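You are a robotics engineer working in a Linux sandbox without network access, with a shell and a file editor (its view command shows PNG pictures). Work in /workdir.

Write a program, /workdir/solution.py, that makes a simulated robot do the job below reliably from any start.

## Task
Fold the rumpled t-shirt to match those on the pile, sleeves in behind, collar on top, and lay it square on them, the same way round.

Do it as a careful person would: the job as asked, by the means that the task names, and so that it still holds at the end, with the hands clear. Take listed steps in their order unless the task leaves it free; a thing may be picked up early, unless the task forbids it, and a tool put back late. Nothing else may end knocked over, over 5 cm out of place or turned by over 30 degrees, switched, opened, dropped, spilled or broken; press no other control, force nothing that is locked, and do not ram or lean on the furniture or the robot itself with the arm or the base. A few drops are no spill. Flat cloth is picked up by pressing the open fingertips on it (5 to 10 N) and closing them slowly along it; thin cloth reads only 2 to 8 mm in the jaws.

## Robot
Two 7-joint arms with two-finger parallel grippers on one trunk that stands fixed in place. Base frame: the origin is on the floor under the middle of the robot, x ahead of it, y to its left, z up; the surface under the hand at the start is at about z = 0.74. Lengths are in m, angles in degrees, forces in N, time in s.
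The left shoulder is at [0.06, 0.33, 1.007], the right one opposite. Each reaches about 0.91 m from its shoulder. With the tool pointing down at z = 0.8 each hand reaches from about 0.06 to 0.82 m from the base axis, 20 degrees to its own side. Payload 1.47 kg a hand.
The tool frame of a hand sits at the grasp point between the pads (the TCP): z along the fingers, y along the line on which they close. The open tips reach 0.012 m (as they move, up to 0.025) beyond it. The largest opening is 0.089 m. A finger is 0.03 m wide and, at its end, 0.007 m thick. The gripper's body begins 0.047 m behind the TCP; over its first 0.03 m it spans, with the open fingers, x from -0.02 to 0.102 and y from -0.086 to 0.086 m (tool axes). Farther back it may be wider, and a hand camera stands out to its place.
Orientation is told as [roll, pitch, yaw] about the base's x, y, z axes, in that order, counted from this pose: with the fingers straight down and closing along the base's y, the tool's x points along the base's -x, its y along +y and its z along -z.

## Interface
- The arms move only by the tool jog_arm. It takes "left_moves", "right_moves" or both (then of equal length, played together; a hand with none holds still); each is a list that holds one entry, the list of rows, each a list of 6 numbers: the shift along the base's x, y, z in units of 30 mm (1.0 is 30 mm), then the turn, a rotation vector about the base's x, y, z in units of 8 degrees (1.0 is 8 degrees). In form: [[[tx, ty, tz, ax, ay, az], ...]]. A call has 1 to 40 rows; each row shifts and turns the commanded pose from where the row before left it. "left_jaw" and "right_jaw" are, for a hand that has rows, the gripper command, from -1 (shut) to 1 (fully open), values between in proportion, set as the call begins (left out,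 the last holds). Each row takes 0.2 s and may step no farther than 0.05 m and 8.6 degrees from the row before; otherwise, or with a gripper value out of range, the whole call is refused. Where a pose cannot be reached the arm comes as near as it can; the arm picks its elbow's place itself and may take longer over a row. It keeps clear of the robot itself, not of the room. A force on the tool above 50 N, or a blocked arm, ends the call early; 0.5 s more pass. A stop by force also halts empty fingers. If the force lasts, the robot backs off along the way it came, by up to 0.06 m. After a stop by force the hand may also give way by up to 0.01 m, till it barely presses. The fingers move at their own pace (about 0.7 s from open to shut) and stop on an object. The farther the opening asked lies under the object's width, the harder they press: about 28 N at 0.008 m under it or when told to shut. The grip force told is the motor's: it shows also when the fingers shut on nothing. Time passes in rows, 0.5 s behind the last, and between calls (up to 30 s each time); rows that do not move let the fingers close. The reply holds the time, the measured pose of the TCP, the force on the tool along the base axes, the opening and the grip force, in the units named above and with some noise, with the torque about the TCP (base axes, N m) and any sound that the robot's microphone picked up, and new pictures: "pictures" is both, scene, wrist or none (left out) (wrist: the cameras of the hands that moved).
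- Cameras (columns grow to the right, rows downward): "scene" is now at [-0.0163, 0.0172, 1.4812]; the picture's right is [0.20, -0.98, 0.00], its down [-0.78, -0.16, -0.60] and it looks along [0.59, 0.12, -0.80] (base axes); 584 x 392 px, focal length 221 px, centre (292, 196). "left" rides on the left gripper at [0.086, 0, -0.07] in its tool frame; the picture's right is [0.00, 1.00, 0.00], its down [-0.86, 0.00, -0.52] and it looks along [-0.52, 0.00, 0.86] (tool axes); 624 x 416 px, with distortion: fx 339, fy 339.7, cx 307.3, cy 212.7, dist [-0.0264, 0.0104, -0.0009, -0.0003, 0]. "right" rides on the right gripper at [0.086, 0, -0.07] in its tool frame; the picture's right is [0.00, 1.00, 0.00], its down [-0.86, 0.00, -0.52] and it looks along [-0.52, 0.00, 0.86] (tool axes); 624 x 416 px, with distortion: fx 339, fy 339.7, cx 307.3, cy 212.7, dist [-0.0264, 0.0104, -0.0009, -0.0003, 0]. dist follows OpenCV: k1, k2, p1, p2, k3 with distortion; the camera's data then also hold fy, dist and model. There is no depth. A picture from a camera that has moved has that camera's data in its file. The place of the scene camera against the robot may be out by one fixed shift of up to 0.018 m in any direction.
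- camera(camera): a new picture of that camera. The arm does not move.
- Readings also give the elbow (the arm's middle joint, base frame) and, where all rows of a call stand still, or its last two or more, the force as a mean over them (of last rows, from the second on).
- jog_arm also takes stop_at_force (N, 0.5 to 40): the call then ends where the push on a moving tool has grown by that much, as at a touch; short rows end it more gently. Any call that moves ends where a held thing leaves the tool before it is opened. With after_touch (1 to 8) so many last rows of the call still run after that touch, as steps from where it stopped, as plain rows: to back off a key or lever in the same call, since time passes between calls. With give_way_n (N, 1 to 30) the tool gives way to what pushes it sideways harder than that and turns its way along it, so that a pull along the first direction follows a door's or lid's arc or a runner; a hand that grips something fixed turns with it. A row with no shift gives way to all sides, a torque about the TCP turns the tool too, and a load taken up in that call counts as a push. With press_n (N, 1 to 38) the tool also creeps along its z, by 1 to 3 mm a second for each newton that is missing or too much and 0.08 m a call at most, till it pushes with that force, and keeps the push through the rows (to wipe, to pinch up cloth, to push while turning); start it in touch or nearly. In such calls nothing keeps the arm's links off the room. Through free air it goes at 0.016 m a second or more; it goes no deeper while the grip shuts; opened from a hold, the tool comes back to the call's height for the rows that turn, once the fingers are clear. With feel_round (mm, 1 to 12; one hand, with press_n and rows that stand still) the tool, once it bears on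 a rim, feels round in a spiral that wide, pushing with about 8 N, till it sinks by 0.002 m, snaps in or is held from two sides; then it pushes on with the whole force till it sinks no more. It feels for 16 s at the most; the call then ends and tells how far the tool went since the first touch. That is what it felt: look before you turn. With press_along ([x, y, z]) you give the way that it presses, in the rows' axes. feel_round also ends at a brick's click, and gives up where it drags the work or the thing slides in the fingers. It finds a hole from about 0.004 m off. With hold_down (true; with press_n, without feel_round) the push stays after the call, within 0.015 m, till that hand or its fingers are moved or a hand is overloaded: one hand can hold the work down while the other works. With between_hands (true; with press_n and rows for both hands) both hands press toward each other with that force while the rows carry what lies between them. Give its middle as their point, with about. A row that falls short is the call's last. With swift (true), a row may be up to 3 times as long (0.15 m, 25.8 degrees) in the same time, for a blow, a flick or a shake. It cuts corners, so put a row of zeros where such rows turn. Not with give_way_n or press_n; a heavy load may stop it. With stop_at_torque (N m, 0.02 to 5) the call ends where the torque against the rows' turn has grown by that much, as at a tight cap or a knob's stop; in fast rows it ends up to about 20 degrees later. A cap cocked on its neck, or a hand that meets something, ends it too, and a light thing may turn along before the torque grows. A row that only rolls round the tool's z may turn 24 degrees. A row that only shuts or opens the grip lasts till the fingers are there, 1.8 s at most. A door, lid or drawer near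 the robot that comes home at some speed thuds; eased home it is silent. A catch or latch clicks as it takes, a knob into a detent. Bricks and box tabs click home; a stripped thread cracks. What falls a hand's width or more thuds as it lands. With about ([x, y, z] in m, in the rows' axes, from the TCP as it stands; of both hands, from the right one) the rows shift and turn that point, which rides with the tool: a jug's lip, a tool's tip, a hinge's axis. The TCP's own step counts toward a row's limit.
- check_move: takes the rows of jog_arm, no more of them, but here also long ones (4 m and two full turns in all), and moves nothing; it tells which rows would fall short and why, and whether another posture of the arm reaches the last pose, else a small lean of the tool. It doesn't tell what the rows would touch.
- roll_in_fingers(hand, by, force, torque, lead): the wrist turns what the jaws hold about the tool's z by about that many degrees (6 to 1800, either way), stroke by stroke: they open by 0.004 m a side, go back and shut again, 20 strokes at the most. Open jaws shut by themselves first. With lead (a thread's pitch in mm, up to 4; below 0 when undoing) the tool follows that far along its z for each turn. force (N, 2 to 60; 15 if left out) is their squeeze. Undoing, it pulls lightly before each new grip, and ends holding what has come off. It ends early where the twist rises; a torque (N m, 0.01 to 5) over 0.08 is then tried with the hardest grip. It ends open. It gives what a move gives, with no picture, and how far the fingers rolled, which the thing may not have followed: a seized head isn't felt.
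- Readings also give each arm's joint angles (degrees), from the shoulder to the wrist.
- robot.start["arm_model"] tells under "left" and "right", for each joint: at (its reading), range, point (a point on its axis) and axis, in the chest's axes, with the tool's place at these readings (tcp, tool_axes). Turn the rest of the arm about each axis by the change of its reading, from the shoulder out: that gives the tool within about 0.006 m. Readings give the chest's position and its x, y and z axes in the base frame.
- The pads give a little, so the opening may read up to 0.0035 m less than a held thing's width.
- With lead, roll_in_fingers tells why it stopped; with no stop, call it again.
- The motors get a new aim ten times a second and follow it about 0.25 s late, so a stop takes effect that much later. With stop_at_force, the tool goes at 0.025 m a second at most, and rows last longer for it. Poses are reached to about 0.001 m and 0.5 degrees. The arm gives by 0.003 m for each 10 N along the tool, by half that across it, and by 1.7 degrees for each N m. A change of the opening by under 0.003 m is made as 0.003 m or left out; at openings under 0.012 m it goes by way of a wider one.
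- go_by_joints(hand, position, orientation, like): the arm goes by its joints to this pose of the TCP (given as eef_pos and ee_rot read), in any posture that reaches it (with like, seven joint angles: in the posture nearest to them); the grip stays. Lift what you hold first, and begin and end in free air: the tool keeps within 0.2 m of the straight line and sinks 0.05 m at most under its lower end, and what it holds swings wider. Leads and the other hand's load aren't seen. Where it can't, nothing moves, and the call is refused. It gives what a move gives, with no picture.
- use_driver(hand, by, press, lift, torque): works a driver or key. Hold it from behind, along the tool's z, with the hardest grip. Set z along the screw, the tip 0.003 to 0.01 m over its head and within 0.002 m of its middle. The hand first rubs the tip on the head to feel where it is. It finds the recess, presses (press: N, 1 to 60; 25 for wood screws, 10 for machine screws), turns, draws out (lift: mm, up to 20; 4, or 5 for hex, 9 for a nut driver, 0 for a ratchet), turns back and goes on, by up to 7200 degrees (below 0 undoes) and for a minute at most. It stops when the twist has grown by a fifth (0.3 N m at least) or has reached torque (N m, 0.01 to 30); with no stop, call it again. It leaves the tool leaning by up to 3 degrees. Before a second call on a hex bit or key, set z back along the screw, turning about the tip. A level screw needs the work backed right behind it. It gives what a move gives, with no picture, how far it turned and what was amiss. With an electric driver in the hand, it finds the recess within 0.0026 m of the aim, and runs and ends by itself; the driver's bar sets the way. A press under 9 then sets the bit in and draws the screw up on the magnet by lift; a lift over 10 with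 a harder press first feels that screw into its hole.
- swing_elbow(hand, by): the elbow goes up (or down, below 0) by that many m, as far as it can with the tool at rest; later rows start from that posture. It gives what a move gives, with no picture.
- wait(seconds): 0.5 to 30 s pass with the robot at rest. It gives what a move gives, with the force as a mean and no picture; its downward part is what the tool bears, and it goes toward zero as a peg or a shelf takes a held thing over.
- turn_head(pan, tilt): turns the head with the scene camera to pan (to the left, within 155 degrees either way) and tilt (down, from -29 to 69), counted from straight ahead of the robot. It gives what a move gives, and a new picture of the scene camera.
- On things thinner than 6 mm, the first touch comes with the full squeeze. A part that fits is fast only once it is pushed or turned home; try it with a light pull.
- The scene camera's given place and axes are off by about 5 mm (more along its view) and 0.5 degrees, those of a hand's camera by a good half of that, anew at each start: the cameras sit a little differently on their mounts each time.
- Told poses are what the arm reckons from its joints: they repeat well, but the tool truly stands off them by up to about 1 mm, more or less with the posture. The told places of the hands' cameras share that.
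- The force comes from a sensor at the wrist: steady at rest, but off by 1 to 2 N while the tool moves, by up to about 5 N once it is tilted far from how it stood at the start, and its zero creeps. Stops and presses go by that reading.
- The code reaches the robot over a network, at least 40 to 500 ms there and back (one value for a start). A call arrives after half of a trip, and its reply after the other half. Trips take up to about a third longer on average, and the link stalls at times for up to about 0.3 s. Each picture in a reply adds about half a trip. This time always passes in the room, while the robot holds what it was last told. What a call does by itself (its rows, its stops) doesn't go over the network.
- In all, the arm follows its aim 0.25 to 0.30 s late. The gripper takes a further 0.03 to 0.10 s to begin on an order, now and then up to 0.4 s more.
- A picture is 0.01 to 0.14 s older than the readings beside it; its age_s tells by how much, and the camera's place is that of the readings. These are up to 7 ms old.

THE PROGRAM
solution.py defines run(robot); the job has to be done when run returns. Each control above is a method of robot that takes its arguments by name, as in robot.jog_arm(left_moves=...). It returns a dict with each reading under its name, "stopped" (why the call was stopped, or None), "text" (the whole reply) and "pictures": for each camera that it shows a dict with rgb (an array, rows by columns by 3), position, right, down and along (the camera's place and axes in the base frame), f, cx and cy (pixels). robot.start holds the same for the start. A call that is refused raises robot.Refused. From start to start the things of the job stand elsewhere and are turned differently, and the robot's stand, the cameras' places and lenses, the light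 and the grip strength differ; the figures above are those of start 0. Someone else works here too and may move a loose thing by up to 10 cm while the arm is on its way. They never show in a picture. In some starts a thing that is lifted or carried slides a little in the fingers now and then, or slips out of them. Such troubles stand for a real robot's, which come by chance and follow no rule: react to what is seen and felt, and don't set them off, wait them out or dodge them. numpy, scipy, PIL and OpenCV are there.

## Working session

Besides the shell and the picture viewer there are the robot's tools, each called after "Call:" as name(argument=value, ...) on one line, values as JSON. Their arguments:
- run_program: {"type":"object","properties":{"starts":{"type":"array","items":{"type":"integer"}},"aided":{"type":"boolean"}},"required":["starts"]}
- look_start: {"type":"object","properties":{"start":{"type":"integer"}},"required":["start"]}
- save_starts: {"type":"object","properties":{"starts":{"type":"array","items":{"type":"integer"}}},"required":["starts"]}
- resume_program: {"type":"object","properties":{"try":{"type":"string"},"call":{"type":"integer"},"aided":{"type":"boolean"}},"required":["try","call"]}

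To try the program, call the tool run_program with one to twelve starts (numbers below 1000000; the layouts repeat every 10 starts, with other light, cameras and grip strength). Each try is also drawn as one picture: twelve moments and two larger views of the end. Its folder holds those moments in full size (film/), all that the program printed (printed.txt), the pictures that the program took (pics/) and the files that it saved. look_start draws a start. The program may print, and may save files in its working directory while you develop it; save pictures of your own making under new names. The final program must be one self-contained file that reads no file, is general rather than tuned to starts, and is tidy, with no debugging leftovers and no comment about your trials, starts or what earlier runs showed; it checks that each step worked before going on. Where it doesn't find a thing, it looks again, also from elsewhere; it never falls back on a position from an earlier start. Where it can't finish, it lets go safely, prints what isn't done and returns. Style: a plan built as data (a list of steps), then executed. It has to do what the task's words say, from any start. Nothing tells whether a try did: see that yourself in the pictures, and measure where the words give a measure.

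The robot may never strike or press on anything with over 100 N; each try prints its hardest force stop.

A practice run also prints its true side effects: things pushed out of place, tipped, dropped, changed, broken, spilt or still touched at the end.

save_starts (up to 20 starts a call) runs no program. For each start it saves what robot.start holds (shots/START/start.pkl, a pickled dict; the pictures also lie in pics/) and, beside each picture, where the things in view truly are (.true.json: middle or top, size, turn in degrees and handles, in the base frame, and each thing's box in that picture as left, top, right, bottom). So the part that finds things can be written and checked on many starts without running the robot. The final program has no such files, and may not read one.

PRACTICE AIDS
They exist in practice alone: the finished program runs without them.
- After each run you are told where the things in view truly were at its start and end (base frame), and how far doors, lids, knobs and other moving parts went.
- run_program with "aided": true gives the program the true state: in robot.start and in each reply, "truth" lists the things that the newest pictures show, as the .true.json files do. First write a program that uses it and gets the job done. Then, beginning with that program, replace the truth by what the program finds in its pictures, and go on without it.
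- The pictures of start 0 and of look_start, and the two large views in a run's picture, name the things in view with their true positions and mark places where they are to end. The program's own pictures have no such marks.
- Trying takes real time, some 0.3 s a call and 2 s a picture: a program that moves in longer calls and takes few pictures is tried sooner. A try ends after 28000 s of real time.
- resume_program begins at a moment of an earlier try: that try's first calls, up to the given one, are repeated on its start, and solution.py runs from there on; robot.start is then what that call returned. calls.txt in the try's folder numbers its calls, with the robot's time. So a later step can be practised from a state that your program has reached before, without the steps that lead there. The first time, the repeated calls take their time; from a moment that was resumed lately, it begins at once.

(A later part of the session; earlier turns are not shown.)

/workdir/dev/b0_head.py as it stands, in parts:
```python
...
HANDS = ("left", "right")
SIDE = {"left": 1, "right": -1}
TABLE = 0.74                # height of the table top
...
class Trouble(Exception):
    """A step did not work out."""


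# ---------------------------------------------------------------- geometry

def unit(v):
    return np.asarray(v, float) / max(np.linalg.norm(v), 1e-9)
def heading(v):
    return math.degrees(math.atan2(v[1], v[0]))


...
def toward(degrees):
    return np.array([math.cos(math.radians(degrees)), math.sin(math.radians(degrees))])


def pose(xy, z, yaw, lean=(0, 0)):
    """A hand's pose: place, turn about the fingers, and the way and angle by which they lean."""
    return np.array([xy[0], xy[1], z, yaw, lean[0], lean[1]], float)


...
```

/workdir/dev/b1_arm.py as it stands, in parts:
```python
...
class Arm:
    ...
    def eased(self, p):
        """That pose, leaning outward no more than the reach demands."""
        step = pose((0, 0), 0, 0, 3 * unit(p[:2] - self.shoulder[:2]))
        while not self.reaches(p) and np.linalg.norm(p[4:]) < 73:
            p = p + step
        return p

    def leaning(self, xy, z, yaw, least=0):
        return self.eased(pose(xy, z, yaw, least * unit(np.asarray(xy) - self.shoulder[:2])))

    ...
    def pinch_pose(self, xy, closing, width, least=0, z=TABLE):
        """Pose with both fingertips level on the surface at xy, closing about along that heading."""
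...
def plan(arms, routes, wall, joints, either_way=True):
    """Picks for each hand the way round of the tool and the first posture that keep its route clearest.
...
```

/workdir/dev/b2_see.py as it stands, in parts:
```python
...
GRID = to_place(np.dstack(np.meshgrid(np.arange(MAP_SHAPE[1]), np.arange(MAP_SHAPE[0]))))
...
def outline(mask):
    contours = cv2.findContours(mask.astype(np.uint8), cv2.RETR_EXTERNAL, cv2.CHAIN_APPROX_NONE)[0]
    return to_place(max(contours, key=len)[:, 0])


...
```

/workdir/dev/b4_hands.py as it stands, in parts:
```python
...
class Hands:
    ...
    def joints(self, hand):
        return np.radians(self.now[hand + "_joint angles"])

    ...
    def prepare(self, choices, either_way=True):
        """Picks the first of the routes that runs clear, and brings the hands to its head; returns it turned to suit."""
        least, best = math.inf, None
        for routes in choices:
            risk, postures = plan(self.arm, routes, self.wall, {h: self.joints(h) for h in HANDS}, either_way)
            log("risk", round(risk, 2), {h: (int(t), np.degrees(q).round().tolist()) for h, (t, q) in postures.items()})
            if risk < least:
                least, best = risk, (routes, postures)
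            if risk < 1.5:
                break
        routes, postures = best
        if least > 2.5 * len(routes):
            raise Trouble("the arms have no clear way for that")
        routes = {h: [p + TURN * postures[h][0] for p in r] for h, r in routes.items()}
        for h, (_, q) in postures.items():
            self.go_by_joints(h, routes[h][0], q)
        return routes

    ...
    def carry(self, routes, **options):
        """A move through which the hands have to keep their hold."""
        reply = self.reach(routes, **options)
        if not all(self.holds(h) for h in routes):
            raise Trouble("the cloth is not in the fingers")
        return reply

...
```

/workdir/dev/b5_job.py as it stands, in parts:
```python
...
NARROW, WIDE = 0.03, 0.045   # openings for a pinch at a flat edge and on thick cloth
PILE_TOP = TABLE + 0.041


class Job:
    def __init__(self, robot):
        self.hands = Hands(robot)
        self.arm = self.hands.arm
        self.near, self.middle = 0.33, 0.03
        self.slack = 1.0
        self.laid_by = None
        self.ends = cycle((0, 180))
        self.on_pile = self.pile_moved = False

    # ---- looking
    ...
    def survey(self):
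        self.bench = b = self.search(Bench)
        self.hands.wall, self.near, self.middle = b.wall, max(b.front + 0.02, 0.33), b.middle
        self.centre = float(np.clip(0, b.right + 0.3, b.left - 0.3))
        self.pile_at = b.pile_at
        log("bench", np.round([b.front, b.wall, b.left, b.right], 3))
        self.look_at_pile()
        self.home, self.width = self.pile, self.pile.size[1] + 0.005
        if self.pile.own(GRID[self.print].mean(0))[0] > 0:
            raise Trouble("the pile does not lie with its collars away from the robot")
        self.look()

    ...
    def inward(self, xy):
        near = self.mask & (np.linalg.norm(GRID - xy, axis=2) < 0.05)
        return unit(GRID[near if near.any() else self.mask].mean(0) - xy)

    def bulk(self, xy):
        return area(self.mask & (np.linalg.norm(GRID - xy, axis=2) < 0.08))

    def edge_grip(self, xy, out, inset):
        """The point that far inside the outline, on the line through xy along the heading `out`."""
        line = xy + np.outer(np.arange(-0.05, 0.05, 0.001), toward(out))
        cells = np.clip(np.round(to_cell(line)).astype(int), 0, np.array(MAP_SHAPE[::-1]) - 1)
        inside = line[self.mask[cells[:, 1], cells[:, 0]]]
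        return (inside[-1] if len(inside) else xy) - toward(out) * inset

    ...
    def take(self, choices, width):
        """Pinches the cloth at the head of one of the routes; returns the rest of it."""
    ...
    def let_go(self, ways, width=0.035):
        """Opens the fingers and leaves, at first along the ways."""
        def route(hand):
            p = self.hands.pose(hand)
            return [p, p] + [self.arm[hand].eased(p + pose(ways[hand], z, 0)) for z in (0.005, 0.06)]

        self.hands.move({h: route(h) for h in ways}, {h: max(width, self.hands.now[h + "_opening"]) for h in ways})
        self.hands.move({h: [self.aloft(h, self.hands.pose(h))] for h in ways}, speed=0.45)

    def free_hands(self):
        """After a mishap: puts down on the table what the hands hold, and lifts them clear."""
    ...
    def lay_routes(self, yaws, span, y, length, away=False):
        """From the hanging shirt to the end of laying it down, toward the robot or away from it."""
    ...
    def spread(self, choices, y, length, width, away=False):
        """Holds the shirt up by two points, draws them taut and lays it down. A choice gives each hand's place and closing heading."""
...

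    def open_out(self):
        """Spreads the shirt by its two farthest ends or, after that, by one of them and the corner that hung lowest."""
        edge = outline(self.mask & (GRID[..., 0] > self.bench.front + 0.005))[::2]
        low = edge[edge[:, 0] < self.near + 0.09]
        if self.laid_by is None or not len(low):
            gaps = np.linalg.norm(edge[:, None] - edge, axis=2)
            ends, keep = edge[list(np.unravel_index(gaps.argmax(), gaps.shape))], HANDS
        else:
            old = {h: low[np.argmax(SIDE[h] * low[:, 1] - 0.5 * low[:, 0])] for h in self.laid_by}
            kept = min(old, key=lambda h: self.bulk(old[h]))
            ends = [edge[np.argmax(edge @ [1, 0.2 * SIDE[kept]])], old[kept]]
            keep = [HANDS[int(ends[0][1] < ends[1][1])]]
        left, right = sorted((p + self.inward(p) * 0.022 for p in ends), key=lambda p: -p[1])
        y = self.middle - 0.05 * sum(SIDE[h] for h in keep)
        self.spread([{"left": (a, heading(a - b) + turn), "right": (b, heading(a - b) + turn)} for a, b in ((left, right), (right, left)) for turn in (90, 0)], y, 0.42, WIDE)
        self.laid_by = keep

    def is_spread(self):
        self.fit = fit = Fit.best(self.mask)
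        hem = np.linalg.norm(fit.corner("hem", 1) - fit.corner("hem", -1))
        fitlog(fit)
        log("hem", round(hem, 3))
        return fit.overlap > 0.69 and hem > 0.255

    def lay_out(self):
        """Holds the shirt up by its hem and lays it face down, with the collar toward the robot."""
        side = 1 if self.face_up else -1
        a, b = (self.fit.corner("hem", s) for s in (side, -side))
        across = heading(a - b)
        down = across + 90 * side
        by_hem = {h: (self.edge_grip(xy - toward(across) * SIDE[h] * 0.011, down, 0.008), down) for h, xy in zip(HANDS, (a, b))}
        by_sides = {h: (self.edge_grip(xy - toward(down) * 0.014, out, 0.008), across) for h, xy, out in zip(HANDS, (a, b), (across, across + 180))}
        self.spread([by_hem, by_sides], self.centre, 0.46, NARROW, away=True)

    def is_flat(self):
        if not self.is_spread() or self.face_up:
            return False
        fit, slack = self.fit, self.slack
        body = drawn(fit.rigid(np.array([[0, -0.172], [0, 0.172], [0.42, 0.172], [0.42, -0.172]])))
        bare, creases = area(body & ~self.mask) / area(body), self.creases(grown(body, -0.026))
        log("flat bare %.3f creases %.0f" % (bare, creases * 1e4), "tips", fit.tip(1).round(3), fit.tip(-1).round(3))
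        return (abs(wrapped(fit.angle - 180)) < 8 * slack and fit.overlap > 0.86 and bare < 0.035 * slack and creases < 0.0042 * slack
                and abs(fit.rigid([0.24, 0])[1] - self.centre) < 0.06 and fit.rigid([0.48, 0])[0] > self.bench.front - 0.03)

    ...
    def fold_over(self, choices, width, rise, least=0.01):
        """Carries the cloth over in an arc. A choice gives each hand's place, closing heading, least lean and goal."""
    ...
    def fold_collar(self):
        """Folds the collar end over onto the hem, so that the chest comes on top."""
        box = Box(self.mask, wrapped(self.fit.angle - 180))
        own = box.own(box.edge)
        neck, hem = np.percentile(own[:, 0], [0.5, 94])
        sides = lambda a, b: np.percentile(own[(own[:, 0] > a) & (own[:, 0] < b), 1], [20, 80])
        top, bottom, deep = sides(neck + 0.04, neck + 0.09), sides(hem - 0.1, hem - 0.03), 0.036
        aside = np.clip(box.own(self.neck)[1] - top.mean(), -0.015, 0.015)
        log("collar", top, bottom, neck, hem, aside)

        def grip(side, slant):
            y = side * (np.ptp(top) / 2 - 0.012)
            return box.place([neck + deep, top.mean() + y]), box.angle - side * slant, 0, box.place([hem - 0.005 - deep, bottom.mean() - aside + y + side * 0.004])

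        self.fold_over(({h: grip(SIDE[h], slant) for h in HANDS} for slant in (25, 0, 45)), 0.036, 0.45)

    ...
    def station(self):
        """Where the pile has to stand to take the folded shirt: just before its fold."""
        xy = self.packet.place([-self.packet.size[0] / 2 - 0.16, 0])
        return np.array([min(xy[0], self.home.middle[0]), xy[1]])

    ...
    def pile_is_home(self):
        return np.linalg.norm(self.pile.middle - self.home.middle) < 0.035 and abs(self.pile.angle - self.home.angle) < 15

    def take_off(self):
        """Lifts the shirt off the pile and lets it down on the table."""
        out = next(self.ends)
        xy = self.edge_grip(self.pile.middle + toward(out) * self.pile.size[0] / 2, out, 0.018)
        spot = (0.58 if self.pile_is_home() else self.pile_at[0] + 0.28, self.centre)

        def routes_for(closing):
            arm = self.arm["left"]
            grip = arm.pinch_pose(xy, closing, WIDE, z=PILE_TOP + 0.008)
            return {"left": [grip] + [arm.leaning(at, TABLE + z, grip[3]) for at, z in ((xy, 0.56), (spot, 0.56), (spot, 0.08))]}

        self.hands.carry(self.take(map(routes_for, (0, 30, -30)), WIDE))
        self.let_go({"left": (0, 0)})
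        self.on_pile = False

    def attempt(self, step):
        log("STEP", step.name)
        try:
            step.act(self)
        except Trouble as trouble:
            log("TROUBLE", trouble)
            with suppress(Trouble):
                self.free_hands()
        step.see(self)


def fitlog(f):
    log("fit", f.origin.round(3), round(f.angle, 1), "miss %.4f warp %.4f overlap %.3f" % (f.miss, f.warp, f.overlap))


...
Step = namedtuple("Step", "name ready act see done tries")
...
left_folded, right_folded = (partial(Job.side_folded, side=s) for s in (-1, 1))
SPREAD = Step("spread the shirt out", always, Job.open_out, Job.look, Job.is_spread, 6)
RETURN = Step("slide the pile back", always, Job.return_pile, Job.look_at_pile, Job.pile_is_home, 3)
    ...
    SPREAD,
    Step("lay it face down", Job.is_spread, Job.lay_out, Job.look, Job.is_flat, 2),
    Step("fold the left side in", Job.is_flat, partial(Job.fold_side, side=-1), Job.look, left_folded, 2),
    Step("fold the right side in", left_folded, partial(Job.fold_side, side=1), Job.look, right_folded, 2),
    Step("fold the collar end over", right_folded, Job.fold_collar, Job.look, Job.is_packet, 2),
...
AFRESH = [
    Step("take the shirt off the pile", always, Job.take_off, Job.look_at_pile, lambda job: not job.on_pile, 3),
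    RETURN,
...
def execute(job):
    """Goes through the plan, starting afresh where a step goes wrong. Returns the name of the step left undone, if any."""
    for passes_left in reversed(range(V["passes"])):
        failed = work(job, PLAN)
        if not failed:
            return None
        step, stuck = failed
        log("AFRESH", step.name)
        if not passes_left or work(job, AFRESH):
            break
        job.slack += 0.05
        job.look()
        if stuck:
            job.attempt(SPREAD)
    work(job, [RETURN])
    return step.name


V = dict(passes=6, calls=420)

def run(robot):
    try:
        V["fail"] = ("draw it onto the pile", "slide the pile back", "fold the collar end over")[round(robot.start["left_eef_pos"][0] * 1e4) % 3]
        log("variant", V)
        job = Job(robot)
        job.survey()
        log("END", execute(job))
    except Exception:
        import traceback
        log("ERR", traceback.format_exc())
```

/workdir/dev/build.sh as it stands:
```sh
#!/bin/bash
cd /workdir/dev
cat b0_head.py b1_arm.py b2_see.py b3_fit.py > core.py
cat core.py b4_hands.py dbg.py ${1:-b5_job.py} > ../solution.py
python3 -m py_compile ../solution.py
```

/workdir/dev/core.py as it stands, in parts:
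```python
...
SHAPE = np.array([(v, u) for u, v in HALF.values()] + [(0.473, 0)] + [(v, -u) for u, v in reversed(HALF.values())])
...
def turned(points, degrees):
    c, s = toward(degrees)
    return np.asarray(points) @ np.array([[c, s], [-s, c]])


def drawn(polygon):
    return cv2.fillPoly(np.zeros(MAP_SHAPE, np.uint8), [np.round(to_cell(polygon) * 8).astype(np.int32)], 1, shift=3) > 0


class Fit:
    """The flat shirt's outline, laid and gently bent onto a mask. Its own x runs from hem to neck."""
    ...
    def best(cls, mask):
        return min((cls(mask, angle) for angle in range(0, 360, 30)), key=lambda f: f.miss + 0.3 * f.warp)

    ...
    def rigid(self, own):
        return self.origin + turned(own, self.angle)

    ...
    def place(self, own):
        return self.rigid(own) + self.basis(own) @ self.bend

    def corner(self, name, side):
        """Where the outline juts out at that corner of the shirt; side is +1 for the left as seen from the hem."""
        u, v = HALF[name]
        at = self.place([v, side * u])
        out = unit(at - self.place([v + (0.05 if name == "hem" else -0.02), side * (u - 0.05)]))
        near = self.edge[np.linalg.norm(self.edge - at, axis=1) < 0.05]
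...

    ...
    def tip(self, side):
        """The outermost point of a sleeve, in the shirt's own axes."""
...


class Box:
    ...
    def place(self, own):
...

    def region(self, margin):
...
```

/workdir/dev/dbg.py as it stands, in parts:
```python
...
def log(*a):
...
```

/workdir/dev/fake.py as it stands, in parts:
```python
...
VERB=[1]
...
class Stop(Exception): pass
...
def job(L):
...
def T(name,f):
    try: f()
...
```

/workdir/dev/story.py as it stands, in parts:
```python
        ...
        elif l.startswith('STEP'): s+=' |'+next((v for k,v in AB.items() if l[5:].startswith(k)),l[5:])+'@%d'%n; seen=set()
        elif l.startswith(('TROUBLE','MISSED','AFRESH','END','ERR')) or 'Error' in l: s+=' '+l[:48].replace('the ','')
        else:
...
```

View /tmp/m.png

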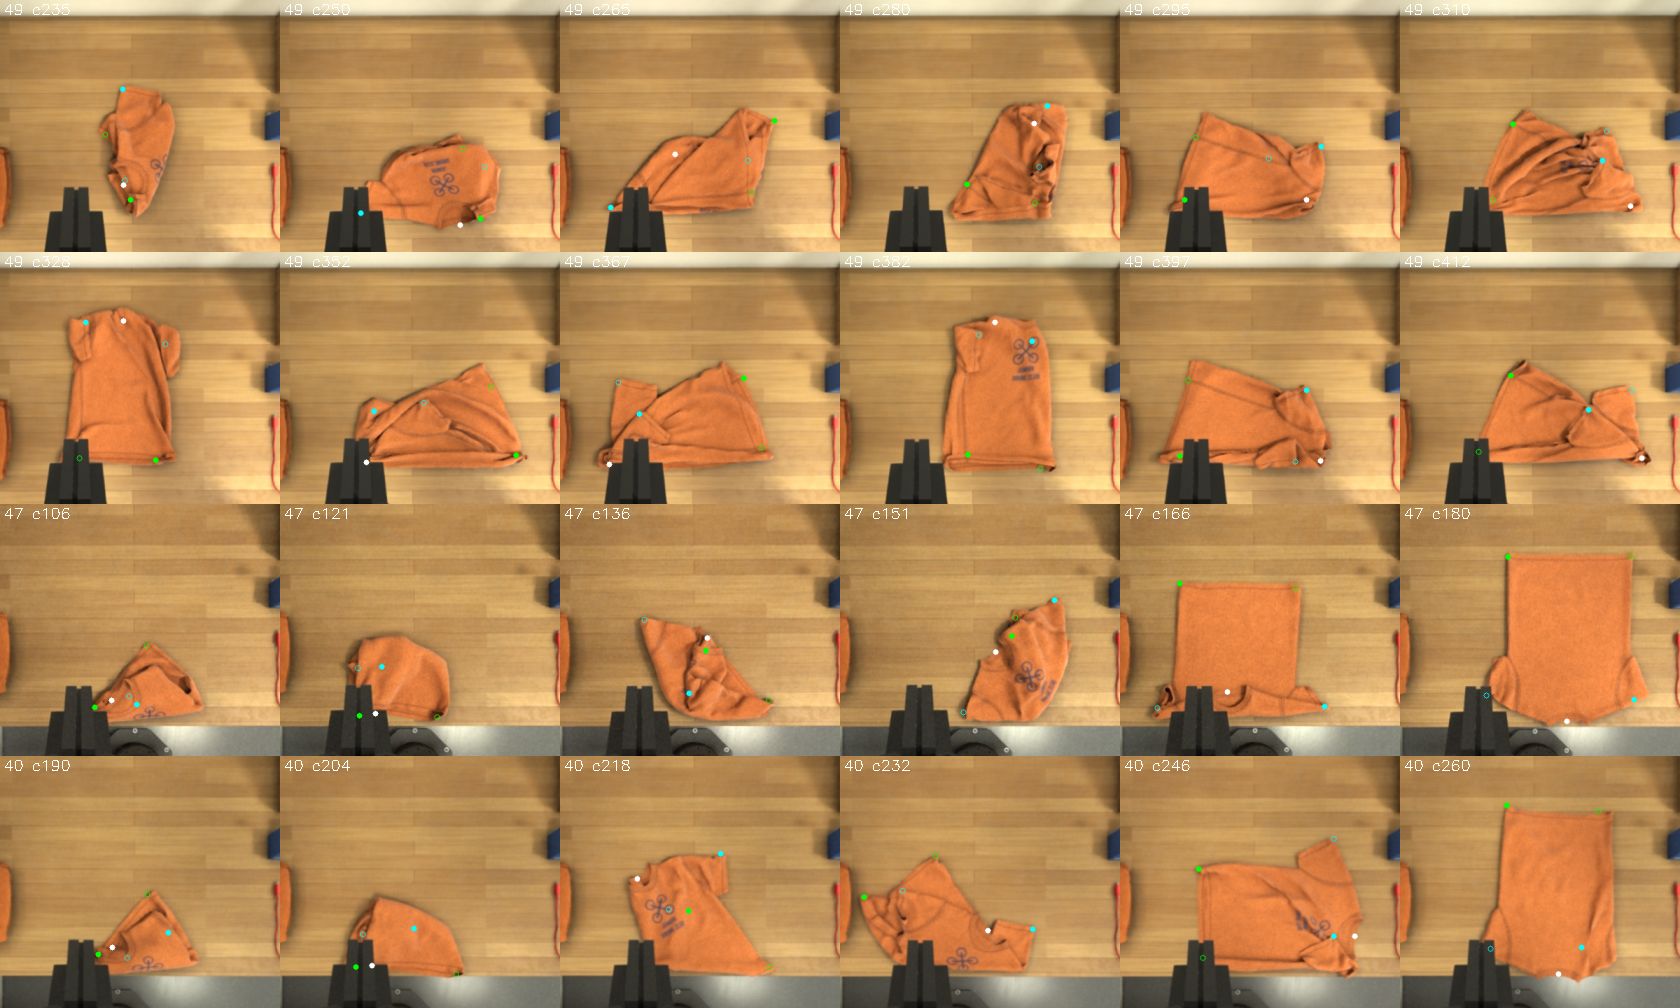

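```bash
cd /workdir/dev; cp b5_job.py old_b5_037.py; python3 - <<'E'
import re
def sub(f,a,b,n=1):
    s=open(f).read(); assert s.count(a)>=1,(f,a); open(f,'w').write(s.replace(a,b,n))
sub('b0_head.py','''    """A step did not work out."""
''','''    """A step did not work out."""


class NoWay(Trouble):
    """The arms cannot take a route; they have not moved."""
''')
sub('b4_hands.py','raise Trouble("the arms have no clear way for that")','raise NoWay("the arms have no clear way for that")')
f='b5_job.py'
sub(f,'''        self.laid_by = None
        self.ends = cycle((0, 180))
        self.on_pile = self.pile_moved = False
''','''        self.laid_by = self.last_hold = None
        self.ends = cycle((0, 180))
        self.blind_holds = cycle([Job.open_out] * 5 + [Job.hang])
        self.remedies = cycle([Job.hold_sleeves, Job.hold_hem, Job.hold_sleeves, Job.hold_side, Job.hold_sleeves, Job.open_out])
        self.doubled = self.on_pile = self.pile_moved = False
''')
sub(f,'self.home, self.width = self.pile, self.pile.size[1] + 0.005','self.home, self.width = self.pile, self.pile.size[1] - 0.001')
sub(f,'''            p = self.hands.pose(hand)
            return [p, p] + [self.arm[hand].eased(p + pose(ways[hand], z, 0)) for z in (0.005, 0.06)]
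''','''            p = self.hands.pose(hand)
            for share in (1, 0.5, 0):
                away = [self.arm[hand].eased(p + pose(np.multiply(ways[hand], share), z, 0)) for z in (0.005, 0.06)]
                if np.linalg.norm(away[0][4:]) < 48:
                    break
            return [p, p, *away]
''')
s=open(f).read()
a=s.index('    def open_out(self):'); b=s.index('    def is_flat(self):')
s=s[:a]+'''    def open_out(self):
        """Spreads a shirt of no clear shape: by its farthest ends or, once laid down, by what hung lowest."""
        edge = outline(self.mask & (GRID[..., 0] > self.bench.front + 0.005))[::2]
        low, (deep, wide) = edge[edge[:, 0] < self.near + 0.09], np.ptp(edge, axis=0)
        corners = [edge[np.argmax(edge @ [1, side])] for side in (1, -1)]
        if self.laid_by is None or not len(low):
            gaps = np.linalg.norm(edge[:, None] - edge, axis=2)
            ends, keep = edge[list(np.unravel_index(gaps.argmax(), gaps.shape))], HANDS
        elif deep > max(1.15 * wide, 0.38) and corners[0][1] - corners[1][1] > 0.15:
            ends, keep = corners, HANDS
        else:
            old = {h: low[np.argmax(SIDE[h] * low[:, 1] - 0.5 * low[:, 0])] for h in self.laid_by}
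            kept = min(old, key=lambda h: self.bulk(old[h]))
            ends = [edge[np.argmax(edge @ [1, 0.2 * SIDE[kept]])], old[kept]]
            keep = [HANDS[int(ends[0][1] < ends[1][1])]]
        left, right = sorted((p + self.inward(p) * 0.022 for p in ends), key=lambda p: -p[1])
        self.spread(either_closing((left, right), (right, left)), self.middle - 0.05 * sum(SIDE[h] for h in keep), 0.42, WIDE)
        self.laid_by = keep

    def hang(self):
        """Lifts the shirt with one hand, off the pile or the table, so that it falls open, and lets it down where there is room."""
        edge, first = outline(self.mask), next(self.ends)
        rays = edge - GRID[self.mask].mean(0)

        def route(hand, xy, closing):
            arm = self.arm[hand]
            grip = arm.pinch_pose(xy, closing, WIDE, z=PILE_TOP + 0.008 if self.on_pile else TABLE + 0.006)
            up = [arm.leaning((min(xy[0], x), xy[1]), TABLE + z, grip[3]) for x, z in ((1, 0.14), (0.66, 0.54))]
            if self.pile_is_home():
                return [grip, *up, *self.lay_routes({hand: grip[3]}, 0.16, self.middle, 0.5)[hand]]
            return [grip, *up] + [arm.leaning((self.pile_at[0] + 0.28, self.centre), TABLE + z, grip[3]) for z in (0.54, 0.08)]

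        def choices():
            for out in (toward(first), -toward(first)):
                xy = edge[np.argmax(rays @ out - np.abs(rays[:, 1]))] - out * 0.018
                for hand in sorted(HANDS, key=lambda h: -SIDE[h] * xy[1]):
                    yield from ({hand: route(hand, xy, closing)} for closing in (0, 40, -40))

        routes = self.take(choices(), WIDE)
        self.hands.carry(routes, speed=0.3)
        self.let_go({h: (0, 0) for h in routes}, 0.06)
        self.doubled = self.on_pile = False

    def hem_grip(self, side):
        return self.edge_grip(self.fit.corner("hem", side) - toward(self.fit.angle + 90 * side) * 0.011, self.fit.angle + 180, 0.008)

    def hold_hem(self):
        """Holds the shirt up by its hem and lays it face down, with the collar toward the robot."""
        fit, sides = self.fit, dict(zip(HANDS, (1, -1) if self.face_up else (-1, 1)))
        by_hem = {h: (self.hem_grip(s), fit.angle) for h, s in sides.items()}
        by_sides = {h: (self.edge_grip(fit.corner("hem", s) + toward(fit.angle) * 0.014, fit.angle + 90 * s, 0.008), fit.angle + 90) for h, s in sides.items()}
        self.spread([by_hem, by_sides], self.centre, 0.46, NARROW, away=True)

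    def hold_sleeves(self):
        """Holds the shirt up by its sleeves, so that its body hangs true and its hem falls open."""
        fit, side = self.fit, 1 if self.face_up else -1
        tips = [self.edge_grip(fit.rigid(fit.tip(s)), fit.angle + 90 * s, 0.016) for s in (side, -side)]
        self.spread(either_closing(tips), self.middle, 0.42, WIDE)

    def hold_side(self):
        """Holds the shirt up by a shoulder and the corner of the hem below it, and lays it crosswise, face up if it can."""
        fit, side = self.fit, 1 if self.face_up else -1
        for way, s in ((1, side), (-1, -side), (1, -side), (-1, side)):
            ends = self.edge_grip(fit.place([0.432, s * 0.15]), fit.angle, 0.014), self.hem_grip(s)
            with suppress(NoWay):
                return self.spread(either_closing(ends[::way]), self.middle + 0.04 * way, 0.44, WIDE)
        raise NoWay("neither side of the shirt can be held")

    def flatten(self):
        """Lifts the shirt and lays it down again, by the first hold that suits how it lies and that the arms can take."""
        if self.doubled:
            holds = [Job.hang, Job.open_out]
        elif not self.is_spread():
            holds = [next(self.blind_holds), Job.hang, Job.open_out]
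        else:
            again = self.last_hold is Job.hold_hem and not self.face_up
            holds = [next(self.remedies) if again else Job.hold_hem, Job.hold_side, Job.open_out, Job.hang]
        for self.last_hold in holds:
            log("HOLD", self.last_hold.__name__)
            with suppress(NoWay):
                return self.last_hold(self)

    def is_spread(self):
        self.fit = fit = Fit.best(self.mask)
        hem = np.linalg.norm(fit.corner("hem", 1) - fit.corner("hem", -1))
        fitlog(fit)
        log("hem", round(hem, 3))
        return fit.overlap > 0.69 and hem > 0.255

'''+s[b:]
a=s.index('    def take_off(self):'); b=s.index('    def attempt(self')
s=s[:a]+s[b:]
s=s.replace('''PILE_TOP = TABLE + 0.041

''','''PILE_TOP = TABLE + 0.041


def either_closing(*pairs):
    """Grips for the left and right hand at each pair of places, closing across the line between them or along it."""
    return [{"left": (a, heading(a - b) + turn), "right": (b, heading(a - b) + turn)} for a, b in pairs for turn in (90, 0)]

''')
s=s.replace('''        self.fold_over(({h: grip(SIDE[h], slant)''','''        self.doubled = True
        self.fold_over(({h: grip(SIDE[h], slant)''')
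s=s.replace('''SPREAD = Step("spread the shirt out", always, Job.open_out, Job.look, Job.is_spread, 6)''','''FLATTEN = Step("lay the shirt flat, face down", always, Job.flatten, Job.look, Job.is_flat, 12)''')
s=s.replace('''    SPREAD,
    Step("lay it face down", Job.is_spread, Job.lay_out, Job.look, Job.is_flat, 2),
''','''    FLATTEN,
''')
s=s.replace('Job.take_off,','Job.hang,').replace('job.attempt(SPREAD)','job.attempt(FLATTEN)')
open(f,'w').write(s)
E
./build.sh
cat > fake2.py <<'E'
from fake import *
VERB[0]=0
import time
for L in (1,0,7,2,5,9):
    J=job(L); print('L',L); m,c=J.middle,J.centre; t=time.time(); end=np.clip(J.bench.front+0.45,.77,.828); n=end-0.435
    J.home=J.pile; J.pile_at=J.pile.middle
    def prep(choices,ew=True):
        out=[]
        for routes in choices:
            risk,ch=plan(J.arm,routes,J.hands.wall,{h:J.hands.joints(h) for h in HANDS},ew); out.append(risk)
            if risk<1.5: break
        txt='/'.join('%.0f'%r for r in out)
        if min(out)>2.5*len(routes): print('x',end=''); raise NoWay('')
        raise Stop(txt)
    J.hands.prepare=prep
    for a,mid in ((180,(n+0.24,c)),(0,(J.near+0.23,m)),(90,(J.near+0.17,m+0.04+0.024)),(270,(J.near+0.17,m-0.04-0.024))):
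        for up in (True,False):
            J.mask=drawn(turned(SHAPE-[0.24,0],a)+mid); J.fit=Fit(J.mask,a); J.face_up=up
            print(' ',a,'up' if up else 'dn',end=': ')
            T('hem',J.hold_hem); T('side',J.hold_side)
            if a==180 and not up: T('sleeves',J.hold_sleeves)
            print()
    J.mask=bx([n+0.37,c]).region(0); T('hang',J.hang); T('hang',J.hang)
    J.on_pile=True; J.mask=J.pile.region(0); T('home',J.hang); T('home',J.hang)
    J.packet=bx([n+0.37,c]); J.pile=bx(J.station()); J.pile_at=J.pile.middle; J.mask=J.pile.region(0); T('stn',J.hang); T('stn',J.hang)
    print(round(time.time()-t))
E
python3 fake2.py
```

```text
L 1
  180 up: xhem  | side 0 | 
  180 dn: hem 0 | xxside 0 | sleeves 0 | 
  0 up: hem 0 | side 2/2 | 
  0 dn: xhem  | side 0 | 
  90 up: hem 0 | side 0 | 
  90 dn: hem 0 | side 0 | 
  270 up: hem 0 | xside 0 | 
  270 dn: xhem  | xside 0 | 
hang 0 | hang 0 | home 0 | home 0 | stn 0 | stn 0 | 8
L 0
  180 up: xhem  | side 0 | 
  180 dn: hem 0 | xxside 0 | sleeves 0 | 
  0 up: hem 0 | side 0 | 
  0 dn: xhem  | side 72/0 | 
  90 up: hem 0 | side 0 | 
  90 dn: hem 0 | side 0 | 
  270 up: hem 0 | xside 0 | 
  270 dn: hem 0 | xside 0 | 
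hang 0 | hang 0 | home 0 | home 0 | stn 0 | stn 0 | 7
L 7
  180 up: xhem  | side 0 | 
  180 dn: hem 0 | xside 126/0 | sleeves 0 | 
  0 up: hem 0 | side 2/2 | 
  0 dn: xhem  | side 0 | 
  90 up: hem 0 | side 0 | 
  90 dn: hem 0 | side 0 | 
  270 up: hem 0 | xside 0 | 
  270 dn: xhem  | xside 0 | 
hang 0 | hang 0 | home 0 | home 0 | stn 0 | stn 0 | 8
L 2
  180 up: xhem  | side 0 | 
  180 dn: hem 0 | xxside 0 | sleeves 0 | 
  0 up: hem 0 | side 0 | 
  0 dn: xhem  | side 0 | 
  90 up: hem 0 | side 0 | 
  90 dn: hem 0 | side 0 | 
  270 up: hem 0 | xside 0 | 
  270 dn: hem 0 | xside 0 | 
hang 0 | hang 0 | home 0 | home 0 | stn 0 | stn 0 | 7
L 5
  180 up: xhem  | side 0 | 
  180 dn: hem 0 | xxside 0 | sleeves 0 | 
  0 up: hem 0 | side 0 | 
  0 dn: xhem  | xside 0 | 
  90 up: hem 0 | side 0 | 
  90 dn: xhem  | side 0 | 
  270 up: hem 0 | xside 0 | 
  270 dn: hem 0 | xside 0 | 
hang 0 | hang 0 | home 0 | home 0 | stn 0 | stn 0 | 9
L 9
  180 up: xhem  | side 0 | 
  180 dn: hem 0 | xxside 0 | sleeves 0 | 
  0 up: hem 0 | side 0 | 
  0 dn: xhem  | xside 0 | 
  90 up: hem 0 | side 0 | 
  90 dn: xhem  | side 0 | 
  270 up: hem 0 | xside 0 | 
  270 dn: hem 0 | xside 0 | 
hang 0 | hang 0 | home 0 | home 1 | stn 0 | stn 0 | 10
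```

```bash
cd /workdir/dev; python3 - <<'E'
def sub(f,a,b,n=1):
    s=open(f).read(); assert s.count(a)>=1,(f,a); open(f,'w').write(s.replace(a,b,n))
sub('b5_job.py','''("draw it onto the pile", "slide the pile back", "fold the collar end over")[round(robot.start["left_eef_pos"][0] * 1e4) % 3]''','''("draw it onto the pile", "fold the left side in", "fold the right side in", "fold the collar end over", "fold the collar end over")[round(robot.start["left_eef_pos"][0] * 1e4) % 5]''')
sub('b5_job.py','V = dict(passes=6, calls=420)','V = dict(passes=6, calls=480)')
sub('story.py',"AB={","AB={'lay the shirt':'',")
sub('story.py',"        elif l.startswith(('TROUBLE'","        elif l.startswith('HOLD'): s+=' '+l[5:].replace('hold_','').replace('_out','').upper()\n        elif l.startswith(('TROUBLE'")
E
./build.sh
```

```text
(no output)
```

Call:
run_program(starts=[50,51,52,53,54,55,56,57,58,59], aided=true)

```text
start 50: the program ran to its end; ended at 811 s after 303 calls; force stops 0; side effects: none; picture: runs/038_start50/film.png
truly, at the start (base frame, m): rumpled orange t-shirt middle [0.573, 0.05, 0.766], its own corners (two of the hem, then the upper outer ends) [[0.518, 0.027, 0.746], [0.544, 0.074, 0.742], [0.583, 0.017, 0.741], [0.569, 0.196, 0.747]], the middle of its top edge [0.612, 0.089, 0.742], 20% lying open; red plug middle [0.598, -0.35, 0.746], turned -90.0 degrees; folded orange t-shirt middle [0.554, 0.507, 0.771], turned -89.0 degrees; folded orange t-shirt middle [0.563, 0.512, 0.75], turned -91.0 degrees
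truly, at the end (base frame, m): rumpled orange t-shirt middle [0.543, 0.503, 0.793], its own corners (two of the hem, then the upper outer ends) [[0.666, 0.542, 0.792], [0.671, 0.445, 0.793], [0.525, 0.472, 0.789], [0.535, 0.51, 0.786]], the middle of its top edge [0.645, 0.514, 0.787], 28% lying open; folded orange t-shirt middle [0.552, 0.509, 0.771], turned -87.0 degrees; folded orange t-shirt middle [0.562, 0.504, 0.75], turned -89.0 degrees

start 51: the program ran to its end; ended at 683 s after 279 calls; force stops 0; side effects: none; picture: runs/038_start51/film.png
truly, at the start (base frame, m): rumpled orange t-shirt middle [0.662, 0.251, 0.766], its own corners (two of the hem, then the upper outer ends) [[0.611, 0.22, 0.746], [0.63, 0.27, 0.742], [0.677, 0.22, 0.741], [0.637, 0.395, 0.747]], the middle of its top edge [0.695, 0.295, 0.742], 20% lying open; red plug middle [0.648, -0.25, 0.746], turned -90.0 degrees
truly, at the end (base frame, m): rumpled orange t-shirt middle [0.589, 0.602, 0.793], its own corners (two of the hem, then the upper outer ends) [[0.698, 0.632, 0.791], [0.707, 0.548, 0.795], [0.605, 0.569, 0.799], [0.639, 0.63, 0.803]], the middle of its top edge [0.702, 0.603, 0.789], 27% lying open; folded orange t-shirt middle [0.603, 0.607, 0.771], turned -89.0 degrees; folded orange t-shirt middle [0.613, 0.606, 0.75], turned -89.0 degrees

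start 52: the program ran to its end; ended at 659 s after 254 calls; force stops 0; side effects: none; picture: runs/038_start52/film.png
truly, at the start (base frame, m): rumpled orange t-shirt middle [0.518, 0.03, 0.766], its own corners (two of the hem, then the upper outer ends) [[0.46, 0.018, 0.746], [0.494, 0.059, 0.742], [0.521, -0.004, 0.741], [0.545, 0.174, 0.747]], the middle of its top edge [0.565, 0.06, 0.742], 20% lying open; folded orange t-shirt middle [0.455, 0.507, 0.771], turned -89.0 degrees; red plug middle [0.498, -0.35, 0.746], turned -90.0 degrees; folded orange t-shirt middle [0.463, 0.512, 0.75], turned -91.0 degrees
truly, at the end (base frame, m): rumpled orange t-shirt middle [0.438, 0.497, 0.793], its own corners (two of the hem, then the upper outer ends) [[0.545, 0.534, 0.798], [0.568, 0.467, 0.788], [0.431, 0.52, 0.79], [0.439, 0.54, 0.79]], the middle of its top edge [0.537, 0.503, 0.788], 27% lying open; folded orange t-shirt middle [0.442, 0.505, 0.771], turned -89.0 degrees; folded orange t-shirt middle [0.458, 0.504, 0.75], turned -89.0 degrees

start 53: the program ran to its end; ended at 598 s after 212 calls; force stops 0; side effects: none; picture: runs/038_start53/film.png
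truly, at the start (base frame, m): rumpled orange t-shirt middle [0.525, 0.011, 0.766], its own corners (two of the hem, then the upper outer ends) [[0.471, -0.014, 0.746], [0.495, 0.034, 0.742], [0.536, -0.022, 0.741], [0.517, 0.157, 0.747]], the middle of its top edge [0.563, 0.051, 0.742], 21% lying open; red plug middle [0.498, -0.45, 0.746], turned -90.0 degrees; folded orange t-shirt middle [0.454, 0.407, 0.771], turned -89.0 degrees; folded orange t-shirt middle [0.463, 0.412, 0.75], turned -91.0 degrees
truly, at the end (base frame, m): rumpled orange t-shirt middle [0.437, 0.408, 0.793], its own corners (two of the hem, then the upper outer ends) [[0.568, 0.454, 0.79], [0.572, 0.382, 0.795], [0.456, 0.325, 0.791], [0.451, 0.373, 0.809]], the middle of its top edge [0.533, 0.409, 0.788], 28% lying open; folded orange t-shirt middle [0.451, 0.414, 0.771], turned -88.0 degrees; folded orange t-shirt middle [0.462, 0.413, 0.75], turned -88.0 degrees

start 54: the program ran to its end; ended at 978 s after 394 calls; force stops 0; side effects: none; picture: runs/038_start54/film.png
truly, at the start (base frame, m): rumpled orange t-shirt middle [0.633, 0.122, 0.766], its own corners (two of the hem, then the upper outer ends) [[0.581, 0.092, 0.746], [0.601, 0.142, 0.742], [0.647, 0.09, 0.741], [0.613, 0.267, 0.747]], the middle of its top edge [0.667, 0.165, 0.742], 20% lying open; folded orange t-shirt middle [0.554, 0.507, 0.771], turned -89.0 degrees; folded orange t-shirt middle [0.563, 0.512, 0.75], turned -91.0 degrees; red plug middle [0.598, -0.35, 0.746], turned -90.0 degrees
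truly, at the end (base frame, m): rumpled orange t-shirt middle [0.548, 0.511, 0.792], its own corners (two of the hem, then the upper outer ends) [[0.655, 0.542, 0.796], [0.671, 0.469, 0.793], [0.547, 0.528, 0.786], [0.587, 0.476, 0.797]], the middle of its top edge [0.66, 0.516, 0.789], 29% lying open; folded orange t-shirt middle [0.553, 0.512, 0.771], turned -88.0 degrees; folded orange t-shirt middle [0.56, 0.509, 0.75], turned -90.0 degrees

start 55: the program ran to its end; ended at 964 s after 363 calls; force stops 0; side effects: none; picture: runs/038_start55/film.png
truly, at the start (base frame, m): rumpled orange t-shirt middle [0.476, -0.044, 0.766], its own corners (two of the hem, then the upper outer ends) [[0.417, -0.043, 0.746], [0.459, -0.011, 0.742], [0.472, -0.079, 0.741], [0.534, 0.09, 0.747]], the middle of its top edge [0.528, -0.025, 0.742], 20% lying open; folded orange t-shirt middle [0.504, 0.357, 0.771], turned -89.0 degrees; folded orange t-shirt middle [0.513, 0.362, 0.75], turned -91.0 degrees; red plug middle [0.548, -0.5, 0.746], turned -90.0 degrees
truly, at the end (base frame, m): rumpled orange t-shirt middle [0.484, 0.351, 0.792], its own corners (two of the hem, then the upper outer ends) [[0.613, 0.39, 0.795], [0.615, 0.305, 0.795], [0.52, 0.327, 0.798], [0.501, 0.313, 0.802]], the middle of its top edge [0.585, 0.366, 0.791], 29% lying open; folded orange t-shirt middle [0.495, 0.358, 0.771], turned -86.0 degrees; folded orange t-shirt middle [0.505, 0.355, 0.75], turned -88.0 degrees

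start 56: the program ran to its end; ended at 1171 s after 412 calls; force stops 1, the hardest at 50 N; side effects: none; picture: runs/038_start56/film.png
truly, at the start (base frame, m): rumpled orange t-shirt middle [0.623, 0.22, 0.766], its own corners (two of the hem, then the upper outer ends) [[0.583, 0.176, 0.746], [0.588, 0.23, 0.742], [0.646, 0.193, 0.741], [0.563, 0.353, 0.747]], the middle of its top edge [0.644, 0.271, 0.742], 20% lying open; red plug middle [0.598, -0.25, 0.746], turned -90.0 degrees; folded orange t-shirt middle [0.554, 0.607, 0.771], turned -89.0 degrees; folded orange t-shirt middle [0.563, 0.612, 0.75], turned -91.0 degrees
truly, at the end (base frame, m): rumpled orange t-shirt middle [0.558, 0.606, 0.792], its own corners (two of the hem, then the upper outer ends) [[0.664, 0.644, 0.793], [0.672, 0.57, 0.787], [0.576, 0.641, 0.791], [0.582, 0.631, 0.789]], the middle of its top edge [0.669, 0.609, 0.792], 27% lying open; folded orange t-shirt middle [0.571, 0.604, 0.771], turned -89.0 degrees; folded orange t-shirt middle [0.578, 0.604, 0.75], turned -88.0 degrees

start 57: the program ran to its end; ended at 1182 s after 471 calls; force stops 1, the hardest at 50 N; side effects: none; picture: runs/038_start57/film.png
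truly, at the start (base frame, m): rumpled orange t-shirt middle [0.564, 0.233, 0.766], its own corners (two of the hem, then the upper outer ends) [[0.506, 0.22, 0.746], [0.54, 0.261, 0.742], [0.568, 0.198, 0.741], [0.59, 0.376, 0.747]], the middle of its top edge [0.61, 0.263, 0.742], 20% lying open; folded orange t-shirt middle [0.504, 0.607, 0.771], turned -89.0 degrees; folded orange t-shirt middle [0.513, 0.612, 0.75], turned -91.0 degrees; red plug middle [0.548, -0.25, 0.746], turned -90.0 degrees
truly, at the end (base frame, m): rumpled orange t-shirt middle [0.496, 0.607, 0.792], its own corners (two of the hem, then the upper outer ends) [[0.607, 0.637, 0.79], [0.616, 0.557, 0.795], [0.497, 0.592, 0.788], [0.545, 0.603, 0.795]], the middle of its top edge [0.602, 0.59, 0.788], 29% lying open; folded orange t-shirt middle [0.505, 0.609, 0.771], turned -88.0 degrees; folded orange t-shirt middle [0.519, 0.606, 0.75], turned -89.0 degrees

start 58: the program ran to its end; ended at 615 s after 229 calls; force stops 0; side effects: none; picture: runs/038_start58/film.png
truly, at the start (base frame, m): rumpled orange t-shirt middle [0.574, 0.21, 0.766], its own corners (two of the hem, then the upper outer ends) [[0.532, 0.168, 0.746], [0.539, 0.222, 0.742], [0.596, 0.183, 0.741], [0.519, 0.345, 0.747]], the middle of its top edge [0.597, 0.26, 0.742], 21% lying open; folded orange t-shirt middle [0.505, 0.607, 0.771], turned -89.0 degrees; red plug middle [0.548, -0.25, 0.746], turned -90.0 degrees; folded orange t-shirt middle [0.513, 0.612, 0.75], turned -91.0 degrees
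truly, at the end (base frame, m): rumpled orange t-shirt middle [0.492, 0.602, 0.792], its own corners (two of the hem, then the upper outer ends) [[0.614, 0.653, 0.794], [0.61, 0.558, 0.793], [0.512, 0.634, 0.786], [0.528, 0.552, 0.797]], the middle of its top edge [0.596, 0.625, 0.789], 29% lying open; folded orange t-shirt middle [0.502, 0.607, 0.771], turned -89.0 degrees; folded orange t-shirt middle [0.513, 0.603, 0.75], turned -89.0 degrees

start 59: the program ran to its end; ended at 1348 s after 482 calls; force stops 0; side effects: none; picture: runs/038_start59/film.png
truly, at the start (base frame, m): rumpled orange t-shirt middle [0.473, -0.092, 0.766], its own corners (two of the hem, then the upper outer ends) [[0.42, -0.121, 0.746], [0.442, -0.071, 0.742], [0.486, -0.125, 0.741], [0.457, 0.053, 0.747]], the middle of its top edge [0.508, -0.051, 0.742], 20% lying open; folded orange t-shirt middle [0.404, 0.357, 0.771], turned -89.0 degrees; folded orange t-shirt middle [0.413, 0.362, 0.75], turned -91.0 degrees; red plug middle [0.448, -0.5, 0.746], turned -90.0 degrees
truly, at the end (base frame, m): rumpled orange t-shirt middle [0.54, -0.055, 0.747], its own corners (two of the hem, then the upper outer ends) [[0.792, -0.003, 0.753], [0.787, -0.094, 0.76], [0.423, -0.144, 0.754], [0.424, -0.009, 0.759]], the middle of its top edge [0.331, -0.081, 0.742], 51% lying open
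```

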